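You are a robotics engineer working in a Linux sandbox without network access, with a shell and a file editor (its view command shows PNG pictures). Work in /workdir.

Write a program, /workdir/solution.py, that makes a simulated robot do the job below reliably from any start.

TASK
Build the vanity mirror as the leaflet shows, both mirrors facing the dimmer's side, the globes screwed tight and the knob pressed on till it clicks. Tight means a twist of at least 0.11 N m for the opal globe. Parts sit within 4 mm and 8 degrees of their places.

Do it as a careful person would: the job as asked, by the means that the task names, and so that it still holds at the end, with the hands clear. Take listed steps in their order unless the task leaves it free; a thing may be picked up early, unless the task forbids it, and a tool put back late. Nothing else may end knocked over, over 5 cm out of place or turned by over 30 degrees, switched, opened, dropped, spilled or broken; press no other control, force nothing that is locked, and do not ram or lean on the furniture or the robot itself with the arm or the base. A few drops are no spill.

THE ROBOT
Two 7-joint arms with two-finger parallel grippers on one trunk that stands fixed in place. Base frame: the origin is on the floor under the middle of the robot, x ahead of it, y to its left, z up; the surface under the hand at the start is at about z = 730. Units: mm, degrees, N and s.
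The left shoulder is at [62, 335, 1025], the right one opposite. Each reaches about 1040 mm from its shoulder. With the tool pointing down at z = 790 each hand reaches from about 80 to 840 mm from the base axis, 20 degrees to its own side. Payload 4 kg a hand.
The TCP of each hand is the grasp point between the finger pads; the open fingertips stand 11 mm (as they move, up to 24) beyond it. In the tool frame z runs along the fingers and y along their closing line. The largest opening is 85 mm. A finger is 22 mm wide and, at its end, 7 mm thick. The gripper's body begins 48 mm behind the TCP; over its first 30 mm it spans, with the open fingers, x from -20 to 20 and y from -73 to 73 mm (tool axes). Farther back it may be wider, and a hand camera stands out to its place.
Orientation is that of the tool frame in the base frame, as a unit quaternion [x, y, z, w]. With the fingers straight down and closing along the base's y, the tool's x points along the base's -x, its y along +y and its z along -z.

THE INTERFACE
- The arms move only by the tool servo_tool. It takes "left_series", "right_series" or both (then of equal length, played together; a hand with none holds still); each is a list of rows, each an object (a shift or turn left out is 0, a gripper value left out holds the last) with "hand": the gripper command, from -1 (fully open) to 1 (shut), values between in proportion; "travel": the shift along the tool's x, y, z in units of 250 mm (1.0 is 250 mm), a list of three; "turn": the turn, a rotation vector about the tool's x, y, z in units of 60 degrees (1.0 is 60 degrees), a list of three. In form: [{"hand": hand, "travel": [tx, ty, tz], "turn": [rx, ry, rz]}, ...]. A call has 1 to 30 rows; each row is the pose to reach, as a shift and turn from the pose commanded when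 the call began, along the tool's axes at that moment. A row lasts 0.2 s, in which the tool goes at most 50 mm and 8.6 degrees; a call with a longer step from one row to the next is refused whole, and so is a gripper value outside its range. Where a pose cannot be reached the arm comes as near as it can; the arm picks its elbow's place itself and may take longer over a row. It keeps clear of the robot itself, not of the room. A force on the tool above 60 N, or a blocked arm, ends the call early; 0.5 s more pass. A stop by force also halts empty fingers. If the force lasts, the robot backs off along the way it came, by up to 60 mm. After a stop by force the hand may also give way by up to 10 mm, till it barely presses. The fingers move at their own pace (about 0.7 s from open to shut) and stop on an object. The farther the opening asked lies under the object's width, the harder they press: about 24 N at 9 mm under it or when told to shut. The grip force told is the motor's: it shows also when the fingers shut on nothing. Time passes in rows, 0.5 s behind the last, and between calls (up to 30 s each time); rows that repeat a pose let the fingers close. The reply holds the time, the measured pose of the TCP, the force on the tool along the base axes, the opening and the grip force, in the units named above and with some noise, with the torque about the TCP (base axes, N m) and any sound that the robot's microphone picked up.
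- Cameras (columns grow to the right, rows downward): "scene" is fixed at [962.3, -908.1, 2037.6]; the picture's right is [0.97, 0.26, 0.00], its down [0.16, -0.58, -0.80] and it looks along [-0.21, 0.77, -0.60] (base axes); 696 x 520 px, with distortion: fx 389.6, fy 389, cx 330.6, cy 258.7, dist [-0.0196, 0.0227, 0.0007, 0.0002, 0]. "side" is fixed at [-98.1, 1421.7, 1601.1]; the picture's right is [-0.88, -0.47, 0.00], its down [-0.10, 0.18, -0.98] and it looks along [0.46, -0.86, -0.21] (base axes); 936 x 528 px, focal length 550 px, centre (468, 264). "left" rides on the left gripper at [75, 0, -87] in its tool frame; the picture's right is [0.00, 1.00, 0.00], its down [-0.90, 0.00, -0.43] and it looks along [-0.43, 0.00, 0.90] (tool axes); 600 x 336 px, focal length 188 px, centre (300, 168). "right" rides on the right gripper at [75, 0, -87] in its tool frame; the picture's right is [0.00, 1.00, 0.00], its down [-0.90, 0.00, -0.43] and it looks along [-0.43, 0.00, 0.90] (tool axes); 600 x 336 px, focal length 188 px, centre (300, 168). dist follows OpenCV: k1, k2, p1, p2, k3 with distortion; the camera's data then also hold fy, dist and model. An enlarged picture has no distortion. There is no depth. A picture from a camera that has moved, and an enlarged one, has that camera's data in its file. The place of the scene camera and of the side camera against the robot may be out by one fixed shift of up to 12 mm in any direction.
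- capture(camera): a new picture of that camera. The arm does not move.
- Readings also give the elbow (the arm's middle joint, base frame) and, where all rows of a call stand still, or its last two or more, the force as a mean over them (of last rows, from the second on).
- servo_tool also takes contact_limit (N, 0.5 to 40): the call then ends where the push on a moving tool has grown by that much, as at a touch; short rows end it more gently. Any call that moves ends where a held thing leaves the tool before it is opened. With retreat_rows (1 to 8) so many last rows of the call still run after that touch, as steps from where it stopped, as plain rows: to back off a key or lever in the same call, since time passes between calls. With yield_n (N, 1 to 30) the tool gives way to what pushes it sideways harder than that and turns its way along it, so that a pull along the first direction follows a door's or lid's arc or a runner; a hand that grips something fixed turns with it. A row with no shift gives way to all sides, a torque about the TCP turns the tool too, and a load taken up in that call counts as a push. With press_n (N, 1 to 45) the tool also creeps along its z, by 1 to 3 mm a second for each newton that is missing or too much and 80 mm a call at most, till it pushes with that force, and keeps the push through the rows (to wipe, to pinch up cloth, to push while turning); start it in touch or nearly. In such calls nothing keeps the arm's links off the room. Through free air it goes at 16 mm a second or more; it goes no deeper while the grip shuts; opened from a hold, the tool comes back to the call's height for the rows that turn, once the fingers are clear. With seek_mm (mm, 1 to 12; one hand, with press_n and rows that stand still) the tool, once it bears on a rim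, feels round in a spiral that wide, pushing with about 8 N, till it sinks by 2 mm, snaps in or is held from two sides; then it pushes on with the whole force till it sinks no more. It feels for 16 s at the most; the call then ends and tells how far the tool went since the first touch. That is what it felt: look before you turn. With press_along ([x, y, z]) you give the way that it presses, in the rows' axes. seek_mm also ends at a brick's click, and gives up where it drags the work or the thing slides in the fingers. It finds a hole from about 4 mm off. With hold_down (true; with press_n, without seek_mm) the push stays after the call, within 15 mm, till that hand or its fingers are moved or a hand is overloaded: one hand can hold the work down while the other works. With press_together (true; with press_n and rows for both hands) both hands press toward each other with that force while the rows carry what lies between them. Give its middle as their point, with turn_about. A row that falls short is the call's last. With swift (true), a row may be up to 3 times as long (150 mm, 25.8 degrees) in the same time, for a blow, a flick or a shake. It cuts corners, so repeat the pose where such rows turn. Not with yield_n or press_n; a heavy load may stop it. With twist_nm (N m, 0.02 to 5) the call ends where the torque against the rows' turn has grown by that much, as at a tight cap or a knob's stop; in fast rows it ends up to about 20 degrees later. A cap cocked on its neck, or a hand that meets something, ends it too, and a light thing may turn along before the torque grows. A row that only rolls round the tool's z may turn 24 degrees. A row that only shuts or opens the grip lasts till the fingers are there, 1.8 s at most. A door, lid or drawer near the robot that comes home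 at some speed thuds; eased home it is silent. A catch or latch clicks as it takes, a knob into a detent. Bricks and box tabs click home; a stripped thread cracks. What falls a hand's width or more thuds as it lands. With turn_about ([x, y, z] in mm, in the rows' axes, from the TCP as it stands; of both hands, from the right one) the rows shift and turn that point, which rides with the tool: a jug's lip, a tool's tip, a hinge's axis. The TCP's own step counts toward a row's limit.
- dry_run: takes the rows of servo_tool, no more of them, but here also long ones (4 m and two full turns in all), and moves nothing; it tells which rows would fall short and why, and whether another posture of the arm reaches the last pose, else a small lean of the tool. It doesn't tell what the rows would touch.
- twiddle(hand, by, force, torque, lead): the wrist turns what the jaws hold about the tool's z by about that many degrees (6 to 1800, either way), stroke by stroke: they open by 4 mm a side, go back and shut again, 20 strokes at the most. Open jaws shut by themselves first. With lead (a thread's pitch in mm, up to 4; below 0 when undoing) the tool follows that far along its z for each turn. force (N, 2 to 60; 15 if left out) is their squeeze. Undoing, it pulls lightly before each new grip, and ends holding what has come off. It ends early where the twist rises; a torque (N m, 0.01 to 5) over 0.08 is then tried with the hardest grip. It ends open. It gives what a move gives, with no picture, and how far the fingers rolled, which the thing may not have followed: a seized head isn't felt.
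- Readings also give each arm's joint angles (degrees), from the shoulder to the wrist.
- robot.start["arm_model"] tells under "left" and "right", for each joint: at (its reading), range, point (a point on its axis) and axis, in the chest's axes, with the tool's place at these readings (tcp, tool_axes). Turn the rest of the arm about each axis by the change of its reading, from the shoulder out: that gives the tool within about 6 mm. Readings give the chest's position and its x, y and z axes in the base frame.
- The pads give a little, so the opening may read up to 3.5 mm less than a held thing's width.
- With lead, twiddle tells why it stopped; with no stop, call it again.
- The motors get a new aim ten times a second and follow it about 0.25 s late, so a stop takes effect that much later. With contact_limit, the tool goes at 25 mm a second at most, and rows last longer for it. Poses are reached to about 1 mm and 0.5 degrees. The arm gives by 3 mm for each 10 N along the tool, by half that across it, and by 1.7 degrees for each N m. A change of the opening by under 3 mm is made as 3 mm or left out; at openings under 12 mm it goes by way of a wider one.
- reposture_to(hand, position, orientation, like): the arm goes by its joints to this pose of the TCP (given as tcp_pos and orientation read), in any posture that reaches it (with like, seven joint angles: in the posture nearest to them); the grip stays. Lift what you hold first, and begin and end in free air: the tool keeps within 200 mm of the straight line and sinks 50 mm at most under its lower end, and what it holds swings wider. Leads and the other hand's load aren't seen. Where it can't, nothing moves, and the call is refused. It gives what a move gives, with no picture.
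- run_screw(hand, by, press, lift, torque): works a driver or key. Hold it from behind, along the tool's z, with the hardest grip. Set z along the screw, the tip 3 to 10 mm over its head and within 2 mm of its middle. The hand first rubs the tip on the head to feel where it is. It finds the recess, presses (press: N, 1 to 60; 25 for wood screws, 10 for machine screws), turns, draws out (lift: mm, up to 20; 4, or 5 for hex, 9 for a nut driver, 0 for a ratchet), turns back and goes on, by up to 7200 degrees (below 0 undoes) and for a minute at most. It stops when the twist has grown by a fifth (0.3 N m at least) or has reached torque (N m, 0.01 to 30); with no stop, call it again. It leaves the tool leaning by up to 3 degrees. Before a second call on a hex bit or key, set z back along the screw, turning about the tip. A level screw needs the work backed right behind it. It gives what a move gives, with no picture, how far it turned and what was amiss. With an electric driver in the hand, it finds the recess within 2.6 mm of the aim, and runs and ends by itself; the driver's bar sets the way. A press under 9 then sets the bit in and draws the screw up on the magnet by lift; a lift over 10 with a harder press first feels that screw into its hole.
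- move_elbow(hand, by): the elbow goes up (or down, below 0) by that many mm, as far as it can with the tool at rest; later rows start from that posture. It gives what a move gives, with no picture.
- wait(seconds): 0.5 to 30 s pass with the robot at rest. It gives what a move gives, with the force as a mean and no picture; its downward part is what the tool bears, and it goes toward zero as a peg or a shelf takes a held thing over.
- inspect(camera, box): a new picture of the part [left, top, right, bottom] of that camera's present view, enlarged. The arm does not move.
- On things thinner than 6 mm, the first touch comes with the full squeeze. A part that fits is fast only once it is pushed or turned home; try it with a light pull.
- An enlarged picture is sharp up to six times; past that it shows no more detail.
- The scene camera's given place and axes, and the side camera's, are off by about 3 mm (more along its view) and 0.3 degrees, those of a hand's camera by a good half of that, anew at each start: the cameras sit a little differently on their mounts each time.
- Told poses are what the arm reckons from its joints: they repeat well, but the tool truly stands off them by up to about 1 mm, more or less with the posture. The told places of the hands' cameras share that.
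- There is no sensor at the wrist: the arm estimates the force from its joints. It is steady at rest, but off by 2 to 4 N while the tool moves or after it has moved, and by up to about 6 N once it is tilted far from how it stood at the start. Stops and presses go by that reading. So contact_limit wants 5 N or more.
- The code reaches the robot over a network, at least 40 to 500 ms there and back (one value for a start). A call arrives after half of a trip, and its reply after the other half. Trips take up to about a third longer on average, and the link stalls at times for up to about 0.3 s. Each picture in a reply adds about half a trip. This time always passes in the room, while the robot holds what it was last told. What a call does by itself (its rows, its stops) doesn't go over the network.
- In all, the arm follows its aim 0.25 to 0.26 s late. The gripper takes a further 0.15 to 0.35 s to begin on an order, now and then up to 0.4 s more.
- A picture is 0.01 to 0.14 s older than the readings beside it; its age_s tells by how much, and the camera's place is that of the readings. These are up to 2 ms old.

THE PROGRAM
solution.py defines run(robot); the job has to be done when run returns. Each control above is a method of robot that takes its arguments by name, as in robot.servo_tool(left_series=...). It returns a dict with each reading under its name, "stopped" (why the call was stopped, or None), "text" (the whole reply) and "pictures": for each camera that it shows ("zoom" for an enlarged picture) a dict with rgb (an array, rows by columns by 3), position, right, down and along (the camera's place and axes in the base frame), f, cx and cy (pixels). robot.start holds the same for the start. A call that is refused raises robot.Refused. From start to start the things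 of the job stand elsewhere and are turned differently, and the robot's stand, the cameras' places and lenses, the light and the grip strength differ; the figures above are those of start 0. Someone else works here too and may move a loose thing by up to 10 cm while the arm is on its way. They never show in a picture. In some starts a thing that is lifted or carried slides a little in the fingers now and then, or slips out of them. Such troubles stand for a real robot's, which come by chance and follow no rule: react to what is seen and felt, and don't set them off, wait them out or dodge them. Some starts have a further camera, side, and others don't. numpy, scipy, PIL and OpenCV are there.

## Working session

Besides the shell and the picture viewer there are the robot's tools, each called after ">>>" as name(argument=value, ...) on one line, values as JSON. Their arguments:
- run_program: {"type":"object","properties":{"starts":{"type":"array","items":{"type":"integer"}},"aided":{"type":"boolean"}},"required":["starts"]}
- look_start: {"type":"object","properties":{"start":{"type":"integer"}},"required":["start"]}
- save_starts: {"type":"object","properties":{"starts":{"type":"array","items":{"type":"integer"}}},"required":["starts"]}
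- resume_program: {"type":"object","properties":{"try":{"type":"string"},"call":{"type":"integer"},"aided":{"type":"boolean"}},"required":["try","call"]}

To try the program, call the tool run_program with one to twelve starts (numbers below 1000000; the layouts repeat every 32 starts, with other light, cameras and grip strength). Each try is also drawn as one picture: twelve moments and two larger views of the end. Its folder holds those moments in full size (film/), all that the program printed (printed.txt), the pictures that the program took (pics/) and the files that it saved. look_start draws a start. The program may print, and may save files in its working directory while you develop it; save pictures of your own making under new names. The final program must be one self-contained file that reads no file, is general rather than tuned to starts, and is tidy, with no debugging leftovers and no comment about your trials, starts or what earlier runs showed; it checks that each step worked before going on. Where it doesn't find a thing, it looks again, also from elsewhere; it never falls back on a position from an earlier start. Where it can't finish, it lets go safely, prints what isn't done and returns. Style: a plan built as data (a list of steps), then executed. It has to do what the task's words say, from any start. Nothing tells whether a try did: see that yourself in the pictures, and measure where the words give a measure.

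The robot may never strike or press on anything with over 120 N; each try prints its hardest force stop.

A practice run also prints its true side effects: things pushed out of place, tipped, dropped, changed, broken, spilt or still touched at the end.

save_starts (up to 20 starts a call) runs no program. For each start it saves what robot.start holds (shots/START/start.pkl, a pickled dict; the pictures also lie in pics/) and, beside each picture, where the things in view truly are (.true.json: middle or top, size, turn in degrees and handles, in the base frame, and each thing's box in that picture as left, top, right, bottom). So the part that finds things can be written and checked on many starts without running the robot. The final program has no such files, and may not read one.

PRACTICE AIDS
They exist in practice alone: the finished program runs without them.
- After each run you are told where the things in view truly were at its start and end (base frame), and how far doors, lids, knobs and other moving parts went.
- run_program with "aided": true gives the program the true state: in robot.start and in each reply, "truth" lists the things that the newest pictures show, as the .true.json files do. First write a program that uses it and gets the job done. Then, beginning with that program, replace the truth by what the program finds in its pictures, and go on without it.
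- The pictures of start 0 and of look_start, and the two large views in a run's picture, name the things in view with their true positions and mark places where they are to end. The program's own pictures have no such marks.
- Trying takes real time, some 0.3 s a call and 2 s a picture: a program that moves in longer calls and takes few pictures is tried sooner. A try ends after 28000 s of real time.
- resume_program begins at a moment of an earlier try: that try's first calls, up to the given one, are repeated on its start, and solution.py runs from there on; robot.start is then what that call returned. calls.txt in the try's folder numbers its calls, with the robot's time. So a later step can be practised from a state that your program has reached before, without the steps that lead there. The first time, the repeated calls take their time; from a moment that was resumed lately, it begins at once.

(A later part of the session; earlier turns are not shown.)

```bash
cd /workdir && cat src/e_arm.py src/f_planning.py src/g_crew.py
```

```text
# ---------------------------------------------------------------- arms

class Link:
    """The robot's controls, remembering the newest readings and the sounds heard."""

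    def __init__(self, robot):
        self.robot, self.readings, self.sounds = robot, robot.start, []

    def call(self, control, **arguments):
        try:
            reply = getattr(self.robot, control)(**arguments)
        except self.robot.Refused as refusal:
            raise Trouble(f"{control} was refused: {refusal}") from refusal
        if "left_tcp_pos" in reply:
            self.readings = reply
        if reply.get("heard"):
            self.sounds.append(str(reply["heard"]))
        return reply


def lean_and_yaw(axes):
    """Splits a tool orientation into its lean from straight down and its turn about the vertical."""
    lean = swing(-Z, axes[:, 2])
    return lean, heading((rotation(-lean) @ axes @ HAND_DOWN)[:, 0])


def tool_axes(lean, yaw):
    return rotation(lean) @ rotation(Z * yaw) @ HAND_DOWN


class Arm:
    STEP_MM, STEP_DEGREES, ROWS = 42.0, 8.0, 20
    FULL_OPENING = 85.2

    def __init__(self, link, side):
        self.link, self.side = link, side
        start = link.robot.start
        model = start["arm_model"][side]
        joints = np.array(model["point"], float)
        shoulder = np.array([joints[0, 0], joints[0, 1], joints[1, 2]])
        self.shoulder = np.array(start["chest position"]) + shoulder @ np.array(start["chest axes"])
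        self.upper, self.fore = norm(joints[3] - shoulder), norm(joints[5] - joints[3])
        self.hand = norm(model["tcp"] - joints[5])
        self.roll_sign = np.sign(np.dot(model["axis"][6], model["tool_axes"][2]))
        self.outward = np.sign(self.shoulder[1])
        self.aim, self.trust = self.pose, 3
        self.asked = self.opening
        self.camera = Camera(link, side, self)
        self.load = self.in_hand = None

    def reading(self, name):
        return self.link.readings[f"{self.side}_{name}"]

    @property
    def pose(self):
        return frame(self.reading("tcp_pos"), Rotation.from_quat(self.reading("orientation")).as_matrix())

    @property
    def opening(self):
        return float(np.clip(self.reading("gripper_width"), 0.0, self.FULL_OPENING))

    def boxes(self, fingers_only):
        """The corners, in the tool frame, of boxes round the fingers and palm, or round all up to the elbow."""
        boxes = hand_boxes(self.opening)
        corners = [block(*box.T) * (1, side, 1) for box in (boxes[:5] if fingers_only else boxes) for side in (1, -1)]
        if not fingers_only:
            cube = block(*[(-45, 45)] * 3)
            corners.append(np.vstack([cube - Z * self.hand, cube + local(self.pose, np.array(self.reading("elbow")))]))
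        return corners

    def posture(self, poses):
        """Shoulder-to-wrist distance, wrist bend, wrist roll, elbow and wrist, with the elbow up."""
        along = poses[..., :3, 2]
        wrist = poses[..., :3, 3] - self.hand * along
        span = norm(wrist - self.shoulder, axis=-1, keepdims=True)
        line = (wrist - self.shoulder) / span
        ahead = np.minimum((self.upper ** 2 - self.fore ** 2 + span ** 2) / (2 * span), self.upper)
        elbow = self.shoulder + ahead * line + np.sqrt(self.upper ** 2 - ahead ** 2) * unit(Z - line[..., 2:] * line)
        forearm = unit(wrist - elbow)
        roll = np.degrees(np.arctan2(-np.sum(forearm * poses[..., :3, 1], axis=-1),
                                     np.sum(forearm * poses[..., :3, 0], axis=-1)))
        return span[..., 0], angle(forearm, along), roll, elbow, wrist

    def comfort(self, poses, any_roll=False):
        """Roughly the degrees left to the nearest joint limit or singular posture; below 0 is out of reach."""
        span, bend, roll, _, wrist = self.posture(poses)
        margins = [(self.upper + self.fore - 6 - span) / 2, (span - 290) / 2, 110 - bend, bend - 15,
                   (wrist[..., 0] - 170) / 2, (norm((wrist - self.shoulder)[..., :2], axis=-1) - 190) / 2]
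        return np.min(margins if any_roll else margins + [165 - np.abs(roll)], axis=0)

    def reachable(self, pose):
        """The pose, drawn in toward the shoulder as far as it is beyond reach."""
        offset = self.posture(pose)[4] - self.shoulder
        limit = np.sqrt(max((self.upper + self.fore - 20) ** 2 - offset[2] ** 2, 0.0))
        return shifted(pose, -unit(offset * (1, 1, 0)) * max(norm(offset[:2]) - limit, 0.0))

    def path(self, waypoints):
        """Row poses from the present aim through the waypoints, turning the way that the wrist allows."""
        roll = self.roll_sign * self.reading("joint angles")[6]
        poses, start = [], self.aim
        for goal in waypoints:
            (lean_a, yaw_a), (lean_b, yaw_b) = lean_and_yaw(start[:3, :3]), lean_and_yaw(goal[:3, :3])
            roll_b = self.posture(goal)[2]
            turn = (roll - roll_b) + wrap(yaw_b - yaw_a - (roll - roll_b))
            shift = goal[:3, 3] - start[:3, 3]
            count = int(max(norm(shift) / self.STEP_MM, np.hypot(turn, norm(lean_b - lean_a)) * 1.15 / self.STEP_DEGREES)) + 1
            poses += [frame(start[:3, 3] + t * shift, tool_axes(lean_a + t * (lean_b - lean_a), yaw_a + t * turn))
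                      for t in np.arange(1, count + 1) / count]
            start, roll = goal, roll_b
        return np.array(poses)

    def rows(self, poses):
        grip = float(np.clip(1 - 2 * self.asked / self.FULL_OPENING, -1, 1))
        steps = [inv(self.aim) @ pose for pose in poses]
        return {f"{self.side}_series": [{"hand": grip, "travel": (step[:3, 3] / 250).tolist(),
                                         "turn": (rotation_vector(step[:3, :3]) / 60).tolist()} for step in steps]}

    def send(self, poses, **options):
        """Plays rows and keeps track of the commanded pose, which a stop or a press leaves uncertain."""
        reply = self.link.call("servo_tool", **self.rows(poses), **options)
        self.aim = poses[-1]
        distance, turn = apart(self.aim, self.pose)
        if reply["stopped"] or "press_n" in options or distance > 3 or turn > 2:
            self.forget_aim()
        elif self.trust < 3 and not options:
            self.trust += 1
            error = inv(self.aim) @ self.pose
            self.aim = self.aim @ frame(error[:3, 3] / self.trust, rotation(rotation_vector(error[:3, :3]) / self.trust))
        return reply

    def forget_aim(self):
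        self.aim, self.trust = self.pose, 0

    def follow(self, poses):
        """Moves through free air and checks that the tool got there."""
        for first in range(0, len(poses), self.ROWS):
            rows = list(poses[first:first + self.ROWS])
            if norm(rows[0][:3, 3] - self.aim[:3, 3]) > 48 or apart(rows[0], self.aim)[1] > 8.4:
                rows = self.line(rows[0]) + rows[1:]
            unsure = self.trust == 0
            reply = self.send(rows[:30])
            distance, turn = apart(rows[-1], self.pose)
            if reply["stopped"] or distance > (30 if unsure else 12) or turn > 8:
                raise Trouble(f"the {self.side} hand did not get through: {reply['stopped'] or 'it fell short'}")

    def line(self, goal, step=STEP_MM):
        shift, turn = goal[:3, 3] - self.aim[:3, 3], rotation_vector(goal[:3, :3] @ self.aim[:3, :3].T)
        count = int(max(norm(shift) / step, norm(turn) / min(self.STEP_DEGREES, step / 2))) + 1
        return [frame(self.aim[:3, 3] + t * shift, rotation(t * turn) @ self.aim[:3, :3])
                for t in np.arange(1, count + 1) / count]

    def move(self, goal, step=STEP_MM):
        self.follow(self.line(goal, step))

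    def feel(self, goal, limit=6.0, step=2.5):
        """Moves in a line until the tool is there or touches something; tells whether it touched."""
        poses = self.line(goal, step)
        return any(self.send(poses[first:first + 30], contact_limit=limit)["stopped"]
                   for first in range(0, len(poses), 30))

    def press_down(self, force, rows=8, **options):
        return self.send([self.aim] * rows, press_n=force, press_along=(-Z @ self.aim[:3, :3]).tolist(), **options)

    def relieve(self):
        """Takes the push off after a press, which leaves the commanded pose deeper than the tool."""
        height = self.pose[2, 3]
        for _ in range(8):
            force = self.reading("contact_force")[2]
            if force < 4 or self.pose[2, 3] > height + 1:
                break
            self.send([shifted(self.aim, Z * min(force / 3, 6))])
        self.forget_aim()

    def twiddle(self, by, **options):
        reply = self.link.call("twiddle", hand=self.side, by=by, **options)
        self.asked = self.opening
        self.forget_aim()
        return reply

    def fingers(self, opening):
        if abs(opening - self.asked) > 1:
            self.asked = opening
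            trust = self.trust
            self.send([self.aim])
            self.trust = min(trust, self.trust)


# ---------------------------------------------------------------- what stands where, and the room between

class World:
    def __init__(self):
        self.things, self.mat, self.base = [], None, None

    def all(self, shape):
        return [thing for thing in self.things if thing.shape is shape]

    def floor(self, points):
        """The height of the mat or the table under the points."""
        if self.mat is None:
            return np.full(np.shape(points)[:-1], MAT_Z)
        on_mat = np.all(np.abs(local(self.mat.pose, points)[..., :2]) < MAT.box[1, :2], axis=-1)
        return np.where(on_mat, MAT_Z, TABLE_Z)

    def assembly(self):
        return [self.base] + [thing for thing in self.things if thing.seat is not None]

    def set_base(self, pose):
        self.base.pose = pose
        for thing in self.assembly()[1:]:
            thing.pose = pose @ thing.seat

    def takes_up(self, thing):
        """Whether something known stands where the middle of this thing is."""
        middle = carried(thing.pose, thing.shape.solids[0].centre)[None]
        return any(box_distance(local(other.pose, middle), other.shape.box[None]) < 0.3 * np.ptp(thing.shape.box, axis=0).min()
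                   for other in self.things)


class Room:
    """Tells how far a hand and its load are from the things around."""

    FAR = 40.0

    def __init__(self, world, without=()):
        self.world = world
        things = [thing for thing in world.things if thing not in without]
        self.clouds = [carried(thing.pose, thing.shape.skin) for thing in things]
        self.centres = np.array([thing.centre for thing in things]).reshape(-1, 3)
        self.radii = np.array([thing.shape.radius for thing in things])

    def near(self, pose, box):
        """The points within FAR of a box that rides on the pose, in that pose's frame."""
        centres = local(pose, self.centres)
        close = norm(centres - np.clip(centres, *box), axis=1) < self.radii + self.FAR
        points = local(pose, np.vstack([self.clouds[i] for i in np.flatnonzero(close)] + [np.zeros((0, 3))]))
        return points[np.all((points > box[0] - self.FAR) & (points < box[1] + self.FAR), axis=1)]

    def over_floor(self, pose, corners):
        corners = carried(pose, corners)
        return (corners[:, 2] - self.world.floor(corners)).min()

    def round_hand(self, pose, opening):
        boxes = hand_boxes(opening)
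        points = self.near(pose, np.array([(-57, -76, -360), (101, 76, 25)]))
        points[:, 1] = np.abs(points[:, 1])
        return min(box_distance(points, boxes), self.FAR)

    def under_hand(self, pose, opening):
        """Height of the fingers, and of the rest of the hand, over the floor."""
        boxes = hand_boxes(opening)
        corners = [block(box[:, 0], (-box[1, 1], box[1, 1]), box[:, 2]) for box in boxes]
        return self.over_floor(pose, np.vstack(corners[:2])), self.over_floor(pose, np.vstack(corners[2:]))

    def round_part(self, pose, shape):
        return min(box_distance(self.near(pose, shape.box), shape.box[None]), self.FAR)

    def round_forearm(self, arm, pose):
        elbow, wrist = arm.posture(pose)[3:]
        axes = rotation(swing(Z, elbow - wrist))
        box = np.array([(-55.0, -55.0, 0.0), (55.0, 55.0, arm.fore)])
        return min(box_distance(self.near(frame(wrist, axes), box), box[None]), self.FAR)

    def round_arm(self, arm, pose, opening):
        gap = min(self.round_hand(pose, opening), self.round_forearm(arm, pose), *self.under_hand(pose, opening))
        if arm.load:
            held = pose @ arm.in_hand
            gap = min(gap, self.round_part(held, arm.load.shape), self.over_floor(held, arm.load.shape.skin))
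        return gap


def route(world, arm, goal):
    """Row poses to the goal: the lowest way over the things around that the arm can follow."""
    room = Room(world, [arm.load])
    ends = (arm.aim, goal)
    gaps = [room.round_arm(arm, pose, arm.opening) for pose in ends]
    ease = min(0.0, *(arm.comfort(pose, True) - 3 for pose in ends))
    lowest = max(pose[2, 3] for pose in ends)

    def raised(pose, height, lean_kept):
        lean, yaw = lean_and_yaw(pose[:3, :3])
        return arm.reachable(frame((*pose[:2, 3], height), tool_axes(lean * lean_kept, yaw)))

    def ways():
        yield [goal]
        for rise, inward, lean_kept in itertools.product((0, 50, 100, 150, 200, 260, 320), (0, 120), (1, 0)):
            if lowest + rise < 1220 or rise == 0:
                high = [raised(pose, lowest + rise, lean_kept) for pose in ends]
                yield [high[0], *[shifted(pose, -inward * X) for pose in high if inward and pose[0, 3] > 450], high[1], goal]

    best = (-np.inf, None)
    for way in ways():
        poses = arm.path(way)
        if arm.comfort(poses, True).min() < ease or np.abs(np.diff(arm.posture(poses)[2][2:])).max(initial=0) > 180:
            continue
        spare = np.inf
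        checked = np.concatenate([poses, [shifted(b, (a - b)[:3, 3] / 2) for a, b in zip([arm.aim, *poses], poses)]])
        for pose in checked:
            wanted = min(30.0, *(gap - 2 + 0.15 * norm(pose[:3, 3] - end[:3, 3]) for gap, end in zip(gaps, ends)))
            gap = room.round_arm(arm, pose, arm.opening)
            spare = min(spare, gap - wanted if gap > min(6.0, wanted) else -100.0)
            if spare <= best[0]:
                break
        if spare >= 0:
            return poses
        best = max(best, (spare, poses), key=lambda entry: entry[0])
    if best[0] > -25:
        return best[1]
    raise Trouble(f"no free way for the {arm.side} hand")


def viewpoints(world, arms, points, distance, elevations, azimuths=range(0, 360, 30), subject=None):
    """Free and reachable tool poses from which a hand's camera sees the points, the best first."""
    middle = points.mean(axis=0)
    others = [thing for thing in world.things if thing is not subject]
    found = []
    for (rank, elevation), azimuth in itertools.product(enumerate(elevations), azimuths):
        ray = rotation(np.cross(Z, bearing(azimuth)) * elevation) @ bearing(azimuth)
        axes = tool_axes(np.cross(bearing(azimuth), Z) * (80 - elevation), azimuth)
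        eye = middle - distance * ray
        pose = frame(eye - axes @ Camera.ON_TOOL[:3, 3], axes)
        able = [arm for arm in arms if arm.comfort(pose) > 2]
        if not able:
            continue
        hidden = np.zeros(len(points), bool)
        for thing in others:
            if norm(np.cross(thing.centre - middle, ray)) < thing.shape.radius + norm(points - middle, axis=1).max():
                for solid in thing.shape.solids:
                    hidden |= solid.hides(local(thing.pose, eye), local(thing.pose, points), 2.0)
        for arm in able:
            effort = norm(pose[:3, 3] - arm.aim[:3, 3]) / 20 + abs(arm.posture(pose)[2] - arm.posture(arm.aim)[2]) / 15
            found.append((15 * rank + 300 * hidden.mean() + effort + max(0, 12 - arm.comfort(pose)), arm, pose))
    room = Room(world, [arm.load for arm in arms])
    for _, arm, pose in sorted(found, key=lambda entry: entry[0]):
        if room.round_arm(arm, pose, Arm.FULL_OPENING if arm.load is None else arm.opening) > 20:
            yield arm, pose


# ---------------------------------------------------------------- getting about and looking

class Crew:
    """The two arms; one works while the other waits at its own side."""

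    def __init__(self, robot):
        self.link, self.world = Link(robot), World()
        self.arms = [Arm(self.link, side) for side in ("left", "right")]
        self.scene = Camera(self.link, "scene")

    def other(self, arm):
        return self.arms[arm is self.arms[0]]

    def park(self, arm):
        spot = np.array([330.0, arm.outward * 640.0, 1120.0])
        if norm(arm.aim[:3, 3] - spot) > 20:
            poses = [frame(spot, tool_axes(np.zeros(3), yaw)) for yaw in range(0, 360, 45)]
            roll = arm.posture(arm.aim)[2]
            arm.follow(route(self.world, arm, min((pose for pose in poses if arm.comfort(pose) > 10),
                                                  key=lambda pose: abs(arm.posture(pose)[2] - roll))))

    def go(self, arm, pose):
        self.park(self.other(arm))
        arm.follow(route(self.world, arm, pose))

    def picture(self, arm, points):
        return arm.camera.picture(points, self.arms)

    def overview(self, points):
        return self.scene.picture(points, self.arms, 25)

    def look(self, points, distance, elevations, azimuths=range(0, 360, 30), arms=None, subject=None):
        """Takes a hand to a place from which its camera sees the points, and takes a picture."""
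        arms = arms or [arm for arm in self.arms if arm.load is None]
        choices = itertools.chain(viewpoints(self.world, arms, points, distance, elevations, azimuths, subject),
                                  viewpoints(self.world, arms, points, 1.3 * distance, (60, 45, 35), subject=subject))
        for arm, pose in itertools.islice(choices, 5):
            try:
                self.go(arm, pose)
            except Trouble:
                continue
            if arm.load is None:
                arm.fingers(Arm.FULL_OPENING)
            return self.picture(arm, points)
        raise Trouble("no camera could be brought to the spot")
```

```bash
cd /workdir && cat src/h_finding.py src/i_grasping.py
```

```text
# ---------------------------------------------------------------- finding things

@dataclass
class Lie:
    """A way in which a thing can rest: its turn from upright, its origin's height and the yaw after which it looks the same."""
    turn: tuple
    height: float
    period: float

    def pose(self, x, y, floor, yaw):
        return level(x, y, floor + self.height, yaw) @ frame(axes=rotation(self.turn))


UP = (0, 0, 0)
USUAL_LIES = {BASE: [Lie(UP, 30, 180)], LEAFLET: [Lie(UP, TABLE_Z - MAT_Z, 360)], BAR: [Lie(UP, 0, 180)],
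              POST: [Lie(UP, 5, 90)], PANEL: [Lie(UP, 5, 180)],
              POST_REST: [Lie(UP, 0, 180)], GLOBE_REST: [Lie(UP, 0, 180)], MAGNIFIER_REST: [Lie(UP, 0, 180)],
              GLOBE: [Lie((0, 70.5, 0), 18, 360), Lie(UP, 41.5, 0)],
              MAGNIFIER: [Lie(UP, 56, 180), Lie((87, 0, 0), 6.5, 360), Lie(UP, 62, 180)], KNOB: [Lie(UP, 0, 0)]}
FALLEN_LIES = {BAR: [Lie((90, 0, 0), 17, 360)], POST: [Lie((90, 0, 0), 10, 180)], PANEL: [Lie((90, 0, 0), 3, 180)],
               KNOB: [Lie((90, 0, 0), 13, 180)]}
LOOKALIKES = {BASE: (0, 180), PANEL: (0, 180), MAGNIFIER: (0, 180), POST: (0, 90, 180, 270)}
WORK_AREA = np.array([(120.0, -620.0), (900.0, 720.0)])


def lookalikes(thing):
    """The poses in which a thing has the same outline as now."""
    poses = [thing.pose @ level(0, 0, 0, yaw) for yaw in LOOKALIKES.get(thing.shape, (0,))]
    if thing.shape is KNOB:
        poses.append(thing.pose @ frame(Z * 18, rotation(X * 180)))
    return poses


class Chart:
    """Views laid over each other: how much each spot over the table looks like each material."""

    LOW, PITCH, SIZE = np.array([-40.0, -800.0, 733.0]), np.array([3.0, 3.0, 6.0]), (390, 560, 30)

    def __init__(self, views):
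        self.views = views
        names = list(views[0].tones)
        sums = np.zeros((self.SIZE[2], *self.SIZE[:2], len(names) + 1), np.float32)
        for view in views:
            camera = view.camera
            lens = np.array([(view.f, 0, view.middle[0]), (0, view.f, view.middle[1]), (0, 0, 1)]) @ camera[:3, :3].T
            rows, columns = np.indices(view.rgb.shape[:2])
            steep = -unit(np.dstack([columns, rows, np.ones(rows.shape)]) @ inv(lens).T)[..., 2]
            weight = np.maximum(steep, 0) ** 8 * ~view.cover(view.screens, 3)
            layers = np.dstack([view.tones[name] * weight for name in names] + [weight]).astype(np.float32)
            layers = cv2.GaussianBlur(layers, (0, 0), 0.8 * view.f / norm(camera[2, 3] - MAT_Z))
            for k in range(self.SIZE[2]):
                corner = self.LOW + k * self.PITCH * Z - camera[:3, 3]
                if corner[2] < -60:
                    sums[k] += cv2.warpPerspective(layers, lens @ np.column_stack([self.PITCH * Y, self.PITCH * X, corner]),
                                                   self.SIZE[1::-1], flags=cv2.INTER_LINEAR | cv2.WARP_INVERSE_MAP)
        self.tones = {name: sums[..., k] / (sums[..., -1] + 1e-4) for k, name in enumerate(names)}
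        self.tones["unseen"] = 1e-4 / (sums[..., -1] + 1e-4)

    def mat(self):
        purple = cv2.morphologyEx((self.tones["purple"][0] > 0.5).astype(np.uint8), cv2.MORPH_OPEN, np.ones((5, 5)))
        _, labels, facts, _ = cv2.connectedComponentsWithStats(purple)
        large = np.flatnonzero(facts[1:, cv2.CC_STAT_AREA] * self.PITCH[0] ** 2 > 8000) + 1
        if len(large) == 0:
            return None
        middle, size, turn = cv2.minAreaRect((np.argwhere(np.isin(labels, large)) * self.PITCH[:2] + self.LOW[:2]).astype(np.float32))
        return Thing(MAT, level(*middle, MAT_Z, (turn + 90 * (size[0] > size[1]) + 90) % 180 - 90))

    @staticmethod
    def probes(shape, lie):
        """Points just inside the thing, by material, and upright pairs of points just outside it."""
        pose = lie.pose(0, 0, 0, 0)
        solids = [solid for solid in shape.solids if solid.tone]
        footprint = carried(pose, np.vstack([solid.corners for solid in solids]))[:, :2].astype(np.float32)
        margin = np.clip(0.17 * min(cv2.minAreaRect(footprint)[1]), 3.5, 9.0)
        inner = []
        for solid in solids:
            ends = solid.ends[solid.sharp] if solid.sharp.sum() > 5 else solid.ends
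            lengths = np.cumsum(norm(ends[:, 1] - ends[:, 0], axis=1))
            marks = np.interp(np.linspace(0, lengths[-1], 60 if solid is solids[0] else 10, endpoint=False),
                              [0, *lengths], np.arange(len(ends) + 1))
            edge, share = marks.astype(int), (marks % 1)[:, None]
            offsets = ends[edge, 0] * (1 - share) + ends[edge, 1] * share - solid.centre
            half = np.abs(solid.corners - solid.centre).max(axis=0)
            points = carried(pose, solid.centre + offsets * np.maximum(1 - min(margin, 5) / half, 0))
            inner += [(solid.tone, point) for point in points if point[2] < 170]
        outline = cv2.convexHull((footprint[:, None] + ring(margin + 1, 0, count=12)[:, :2]).reshape(-1, 2).astype(np.float32))[:, 0]
        outline = np.vstack([outline, outline[:1]])
        lengths = np.cumsum([0, *norm(np.diff(outline, axis=0), axis=1)])
        marks = np.linspace(0, lengths[-1], 24, endpoint=False)
        heights = carried(pose, solids[0].corners)[:, 2]
        outer = [[(np.interp(mark, lengths, outline[:, 0]), np.interp(mark, lengths, outline[:, 1]), z)
                  for z in (heights.min(), min(heights.max(), 170))] for mark in marks]
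        return inner, np.array(outer), margin, norm(footprint, axis=1).max()

    def guesses(self, shape, lie, floor, area):
        """The likeliest places for a thing in an area (low and high corner), with their scores."""
        inner, outer, margin, radius = self.probes(LEAFLET_FOOT if shape is LEAFLET else shape, lie)
        stride = int(max(1, margin // 3))
        border = int((radius + margin) / self.PITCH[0]) + 3
        low, high = np.clip((np.array(area) - self.LOW[:2]) / self.PITCH[:2], border, np.array(self.SIZE[:2]) - border).astype(int)
        if np.any(high <= low):
            return []

        def seen(tone, point):
            i, j, k = np.round((point + Z * (floor - self.LOW[2])) / self.PITCH).astype(int)
            return self.tones[tone][min(max(k, 0), self.SIZE[2] - 1), low[0] + i:high[0] + i:stride, low[1] + j:high[1] + j:stride]

        yaws = np.linspace(0, lie.period, int(lie.period / np.degrees(margin / radius)) + 1, endpoint=False)
        scores, tone = [], shape.solids[0].tone
        for turn in (rotation(Z * yaw) for yaw in yaws):
            scores.append(sum(seen(name, turn @ point) for name, point in inner) / len(inner)
                          - sum(np.minimum(seen(tone, turn @ a), seen(tone, turn @ b)) + seen("unseen", turn @ a)
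                                for a, b in outer) / len(outer))
        best, score = np.argmax(scores, axis=0), np.max(scores, axis=0)
        peaks = np.argwhere((score > 0.2) & (score >= cv2.dilate(score, np.ones((7, 7)))))
        return [(score[i, j], lie.pose(*(self.LOW[:2] + (low + np.array([i, j]) * stride) * self.PITCH[:2]), floor, yaws[best[i, j]]))
                for i, j in peaks]

    def find(self, world, shape, lies, count, area=WORK_AREA, floor=MAT_Z):
        """Adds up to so many things of a shape to the world: the guesses whose edges are in the pictures."""
        guesses = sorted((guess for lie in lies for guess in self.guesses(shape, lie, floor, area)), key=lambda guess: -guess[0])
        free = ((score, Thing(shape, pose)) for score, pose in guesses if not world.takes_up(Thing(shape, pose)))
        rated = []
        for score, thing in itertools.islice(free, 2 * count + 5):
            views = [view for view in self.views if view.holds(view.project(thing.centre * (1, 1, 0) + MAT_Z * Z)[0], -30)]
            views = sorted(views, key=lambda view: angle(view.camera[:3, 3] - thing.centre, Z))[:3]
            height = thing.centre[2]
            result = fit(views, [standing([thing], 6, 2.5, 2.0 if shape in HANDLING else LEVEL)], world.things, 7)[0]
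            rated.append((result.merit + 0.5 * score - 0.03 * max(abs(thing.centre[2] - height + 3) - 6, 0), thing))
        found = []
        for rating, thing in sorted(rated, key=lambda entry: -entry[0]):
            if len(found) < count and rating > 0.8 and not world.takes_up(thing):
                world.things.append(thing)
                found.append(thing)
        return found


# ---------------------------------------------------------------- grasps and places

STAND_OFF = 70.0


class Handling:
    """The ways to hold a part: tool poses in its frame, each with a penalty.

    The pads meet at the point, closing along one of the closings, with the tool turned about that
    line by one of the tilts. A spot is where the point lies on the pad: off its middle, back from its tip.
    """

    def __init__(self, shape, width, point, closings, tilts, spots, yaws=(0,)):
        self.width, self.opening, self.point = width, width + 15.0, np.array(point, float)
        self.symmetries = np.array([level(0, 0, 0, yaw) for yaw in yaws])
        grasps, penalties = [], []
        for closing, sign, tilt, (aside, back) in itertools.product(closings, (1, -1), {*tilts, *(-np.array(tilts))}, spots):
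            across = sign * unit(closing)
            along = rotation(across * tilt) @ unit(across * across[2] - Z)
            axes = np.column_stack([np.cross(across, along), across, along])
            for offset in {aside, -aside}:
                grasp = frame(self.point - axes @ (offset, 0, fingertip(width) - back), axes)
                if box_distance(np.abs(local(grasp, shape.skin) * Y) + local(grasp, shape.skin) * (1, 0, 1), hand_boxes(width)[1:]) > 3:
                    grasps.append(grasp)
                    penalties.append(0.08 * abs(tilt) + 0.6 * (spots[0][1] - back) + 0.4 * aside + 25 * abs(across[2]))
        self.grasps, self.penalties = np.array(grasps), np.array(penalties)


ALL_ROUND = range(0, 360, 15)
HANDLING = {
    POST: Handling(POST, 20.0, (0, 0, 128), (X, Y), (0, 15, 30, 45, 60), ((0, 22), (7, 5))),
    PANEL: Handling(PANEL, 6.0, (0, 0, 114), (Y,), (0, 15, 30), ((0, 16),)),
    BAR: Handling(BAR, 34.0, (0, 0, 10), (Y,), (0, 15, 30, 45), ((0, 7), (6, 5)), (0, 180)),
    GLOBE: Handling(GLOBE, 36.0, (0, 0, 0), (Y, Y + 0.45 * Z, Y - 0.45 * Z), (0, 20, 35, 50, 70), ((0, 13), (0, 9)), ALL_ROUND),
    MAGNIFIER: Handling(MAGNIFIER, 52.0, (0, 0, 0), (X,), (0, 10, 17, 25, 35, 45, 60), ((0, 16), (8, 3))),
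    KNOB: Handling(KNOB, 26.0, (0, 0, 10), (Y,), (0, 10, 17, 25, 35, 45), ((0, 7), (4, 5), (8, 3)), ALL_ROUND),
}
NESTS = {
    POST: (POST_REST, 20.0, [level(0, y, 5, yaw) for y in (-35, 35) for yaw in range(0, 360, 90)]),
    PANEL: (PANEL_REST, 17.0, [level(0, 0, 5, yaw) for yaw in (90, 270)]),
    GLOBE: (GLOBE_REST, 11.0, [level(0, y, 41) for y in LAMP_PLACES]),
    MAGNIFIER: (MAGNIFIER_REST, 16.0, [level(0, 0, 62, yaw) for yaw in range(0, 360, 90)]),
}


@dataclass(eq=False)
class Place:
    """Where a part can be: its pose on the host (or in the room), and how far it is lowered into it."""
    host: Thing
    offset: np.ndarray
    depth: float = 0.0

    @property
    def pose(self):
        return self.offset if self.host is None else self.host.pose @ self.offset


def backed(tools, distance):
    return tools @ frame(-Z * distance)


def levelled(thing):
    """The pose of a thing that is round about its z, turned about it so that its y is level."""
    if len(HANDLING[thing.shape].symmetries) < 3:
        return thing.pose
    up = thing.pose[2, :3]
    return thing.pose @ level(0, 0, 0, heading(-up) if angle(up, Z) > 3 else -heading(thing.pose[:3, 0]))


class Access:
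    """What it costs an arm to hold a part at a place with each of the grasps, and to let go of it there."""

    def __init__(self, room, arm, handling, place, grasps):
        self.room, self.arm, self.handling, self.rise = room, arm, handling, place.depth + 12
        self.tools = place.pose @ handling.symmetries @ grasps[:, None]
        raised = frame(Z * self.rise) @ self.tools
        comfort = np.min([arm.comfort(poses) for poses in (self.tools, backed(self.tools, STAND_OFF), raised)], axis=0)
        corners = block((-11, 11), np.array([-1, 1]) * (handling.opening / 2 + 7), (fingertip(handling.width),))
        tips = corners @ self.tools[..., :3, :3].swapaxes(-1, -2) + self.tools[..., None, :3, 3]
        height = (tips[..., 2] - room.world.floor(tips)).min(axis=-1)
        lean = angle(self.tools[..., :3, 2], -Z)
        self.bounds = np.where((comfort > 0) & (height > 1.5) & (lean < 80),
                               0.6 * np.maximum(14 - comfort, 0) + 0.002 * lean ** 2 + 2 * np.maximum(3 - height, 0), np.inf)
        self.known = {}

    def gap(self, tool):
        room, opening = self.room, self.handling.opening
        gaps = [room.round_hand(tool, opening)]
        if gaps[0] > 1.5:
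            gaps += [room.under_hand(tool, opening)[1] - 3, room.round_forearm(self.arm, tool) - 5,
                     room.round_hand(shifted(tool, Z * self.rise), self.handling.width),
                     *(room.round_hand(backed(tool, share * STAND_OFF), opening) for share in (0.4, 1.0))]
        return min(gaps)

    def best(self, index):
        """The least cost with one of the grasps, and the tool's pose for it."""
        if index not in self.known:
            best = (np.inf, None)
            for k in np.argsort(self.bounds[index]):
                if self.bounds[index, k] >= best[0]:
                    break
                gap = self.gap(self.tools[index, k])
                cost = self.bounds[index, k] + 1.5 * max(10 - gap, 0)
                if gap > 1.5 and cost < best[0]:
                    best = (cost, self.tools[index, k])
            self.known[index] = best
        return self.known[index]


@dataclass
class Transfer:
    cost: float = np.inf
    arm: Arm = None
    grasp: np.ndarray = None
    tool: np.ndarray = None
    place: Place = None


class Planner:
    """Chooses hand and grasp for taking a part to a place, by way of a stop where one grasp cannot do it."""

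    def __init__(self, world, arms, part):
        self.world, self.arms, self.part = world, arms, part
        self.room, self.handling, self.accesses = Room(world, [part]), HANDLING[part.shape], {}

    def access(self, arm, place):
        if (arm, place) not in self.accesses:
            self.accesses[arm, place] = Access(self.room, arm, self.handling, place, self.handling.grasps)
        return self.accesses[arm, place]

    def direct(self, source, place, limit=np.inf):
        best = Transfer(limit)
        for arm in self.arms:
            ends = self.access(arm, source), self.access(arm, place)
            bounds = self.handling.penalties + sum(end.bounds.min(axis=1) for end in ends)
            for index in np.argsort(bounds):
                if bounds[index] >= best.cost:
                    break
                cost, tool = ends[0].best(index)
                cost += self.handling.penalties[index] + (ends[1].best(index)[0] if cost < best.cost else 0)
                if cost < best.cost:
                    best = Transfer(cost, arm, self.handling.grasps[index], tool, place)
        return best

    def stops(self):
        """Places to put the part down for a while, each with a penalty: its rest, and free spots on the mat."""
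        shape, world = self.part.shape, self.world
        rest, depth, offsets = NESTS.get(shape, (None, 0.0, []))
        for host, offset in itertools.product(world.all(rest), offsets):
            if not Room(world, [self.part, host]).round_part(host.pose @ offset, shape) < 5:
                yield 0.0, Place(host, offset, depth)
        lies = {PANEL: [], MAGNIFIER: USUAL_LIES[MAGNIFIER][1:2], POST: [Lie(UP, 0, 360)]}.get(shape, USUAL_LIES[shape][:1])
        spots = carried(world.mat.pose, block(range(-120, 121, 40), range(-400, 401, 40), (0,)))
        spots = sorted(spots, key=lambda spot: norm(spot[:2] - (430, 0)))
        for lie in lies:
            used = []
            for spot in spots:
                poses = [lie.pose(*spot, yaw) for yaw in range(0, max(lie.period, 1), 45)]
                poses = [shifted(pose, (spot - carried(pose, shape.centre)) * (1, 1, 0)) for pose in poses]
                poses = [pose for pose in poses if world.floor(carried(pose, shape.corners)).min() == MAT_Z
                         and self.room.round_part(pose, shape) > 30]
                if poses and len(used) < 4 and all(norm(spot - other) > 90 for other in used):
                    used.append(spot)
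                    yield from ((3.0 if shape in (BAR, KNOB) else 10.0, Place(None, pose)) for pose in poses)

    def plan(self, place):
        """The next transfer on the part's way to the place."""
        source = Place(None, levelled(self.part), 20.0)
        best = self.direct(source, place)
        total = best.cost
        for penalty, stop in self.stops() if total > 30 else ():
            first = self.direct(source, stop, total - penalty - 20)
            if first.arm:
                second = self.direct(stop, place, total - penalty - 20 - first.cost)
                if second.arm:
                    best, total = first, first.cost + second.cost + penalty + 20
        return best
```

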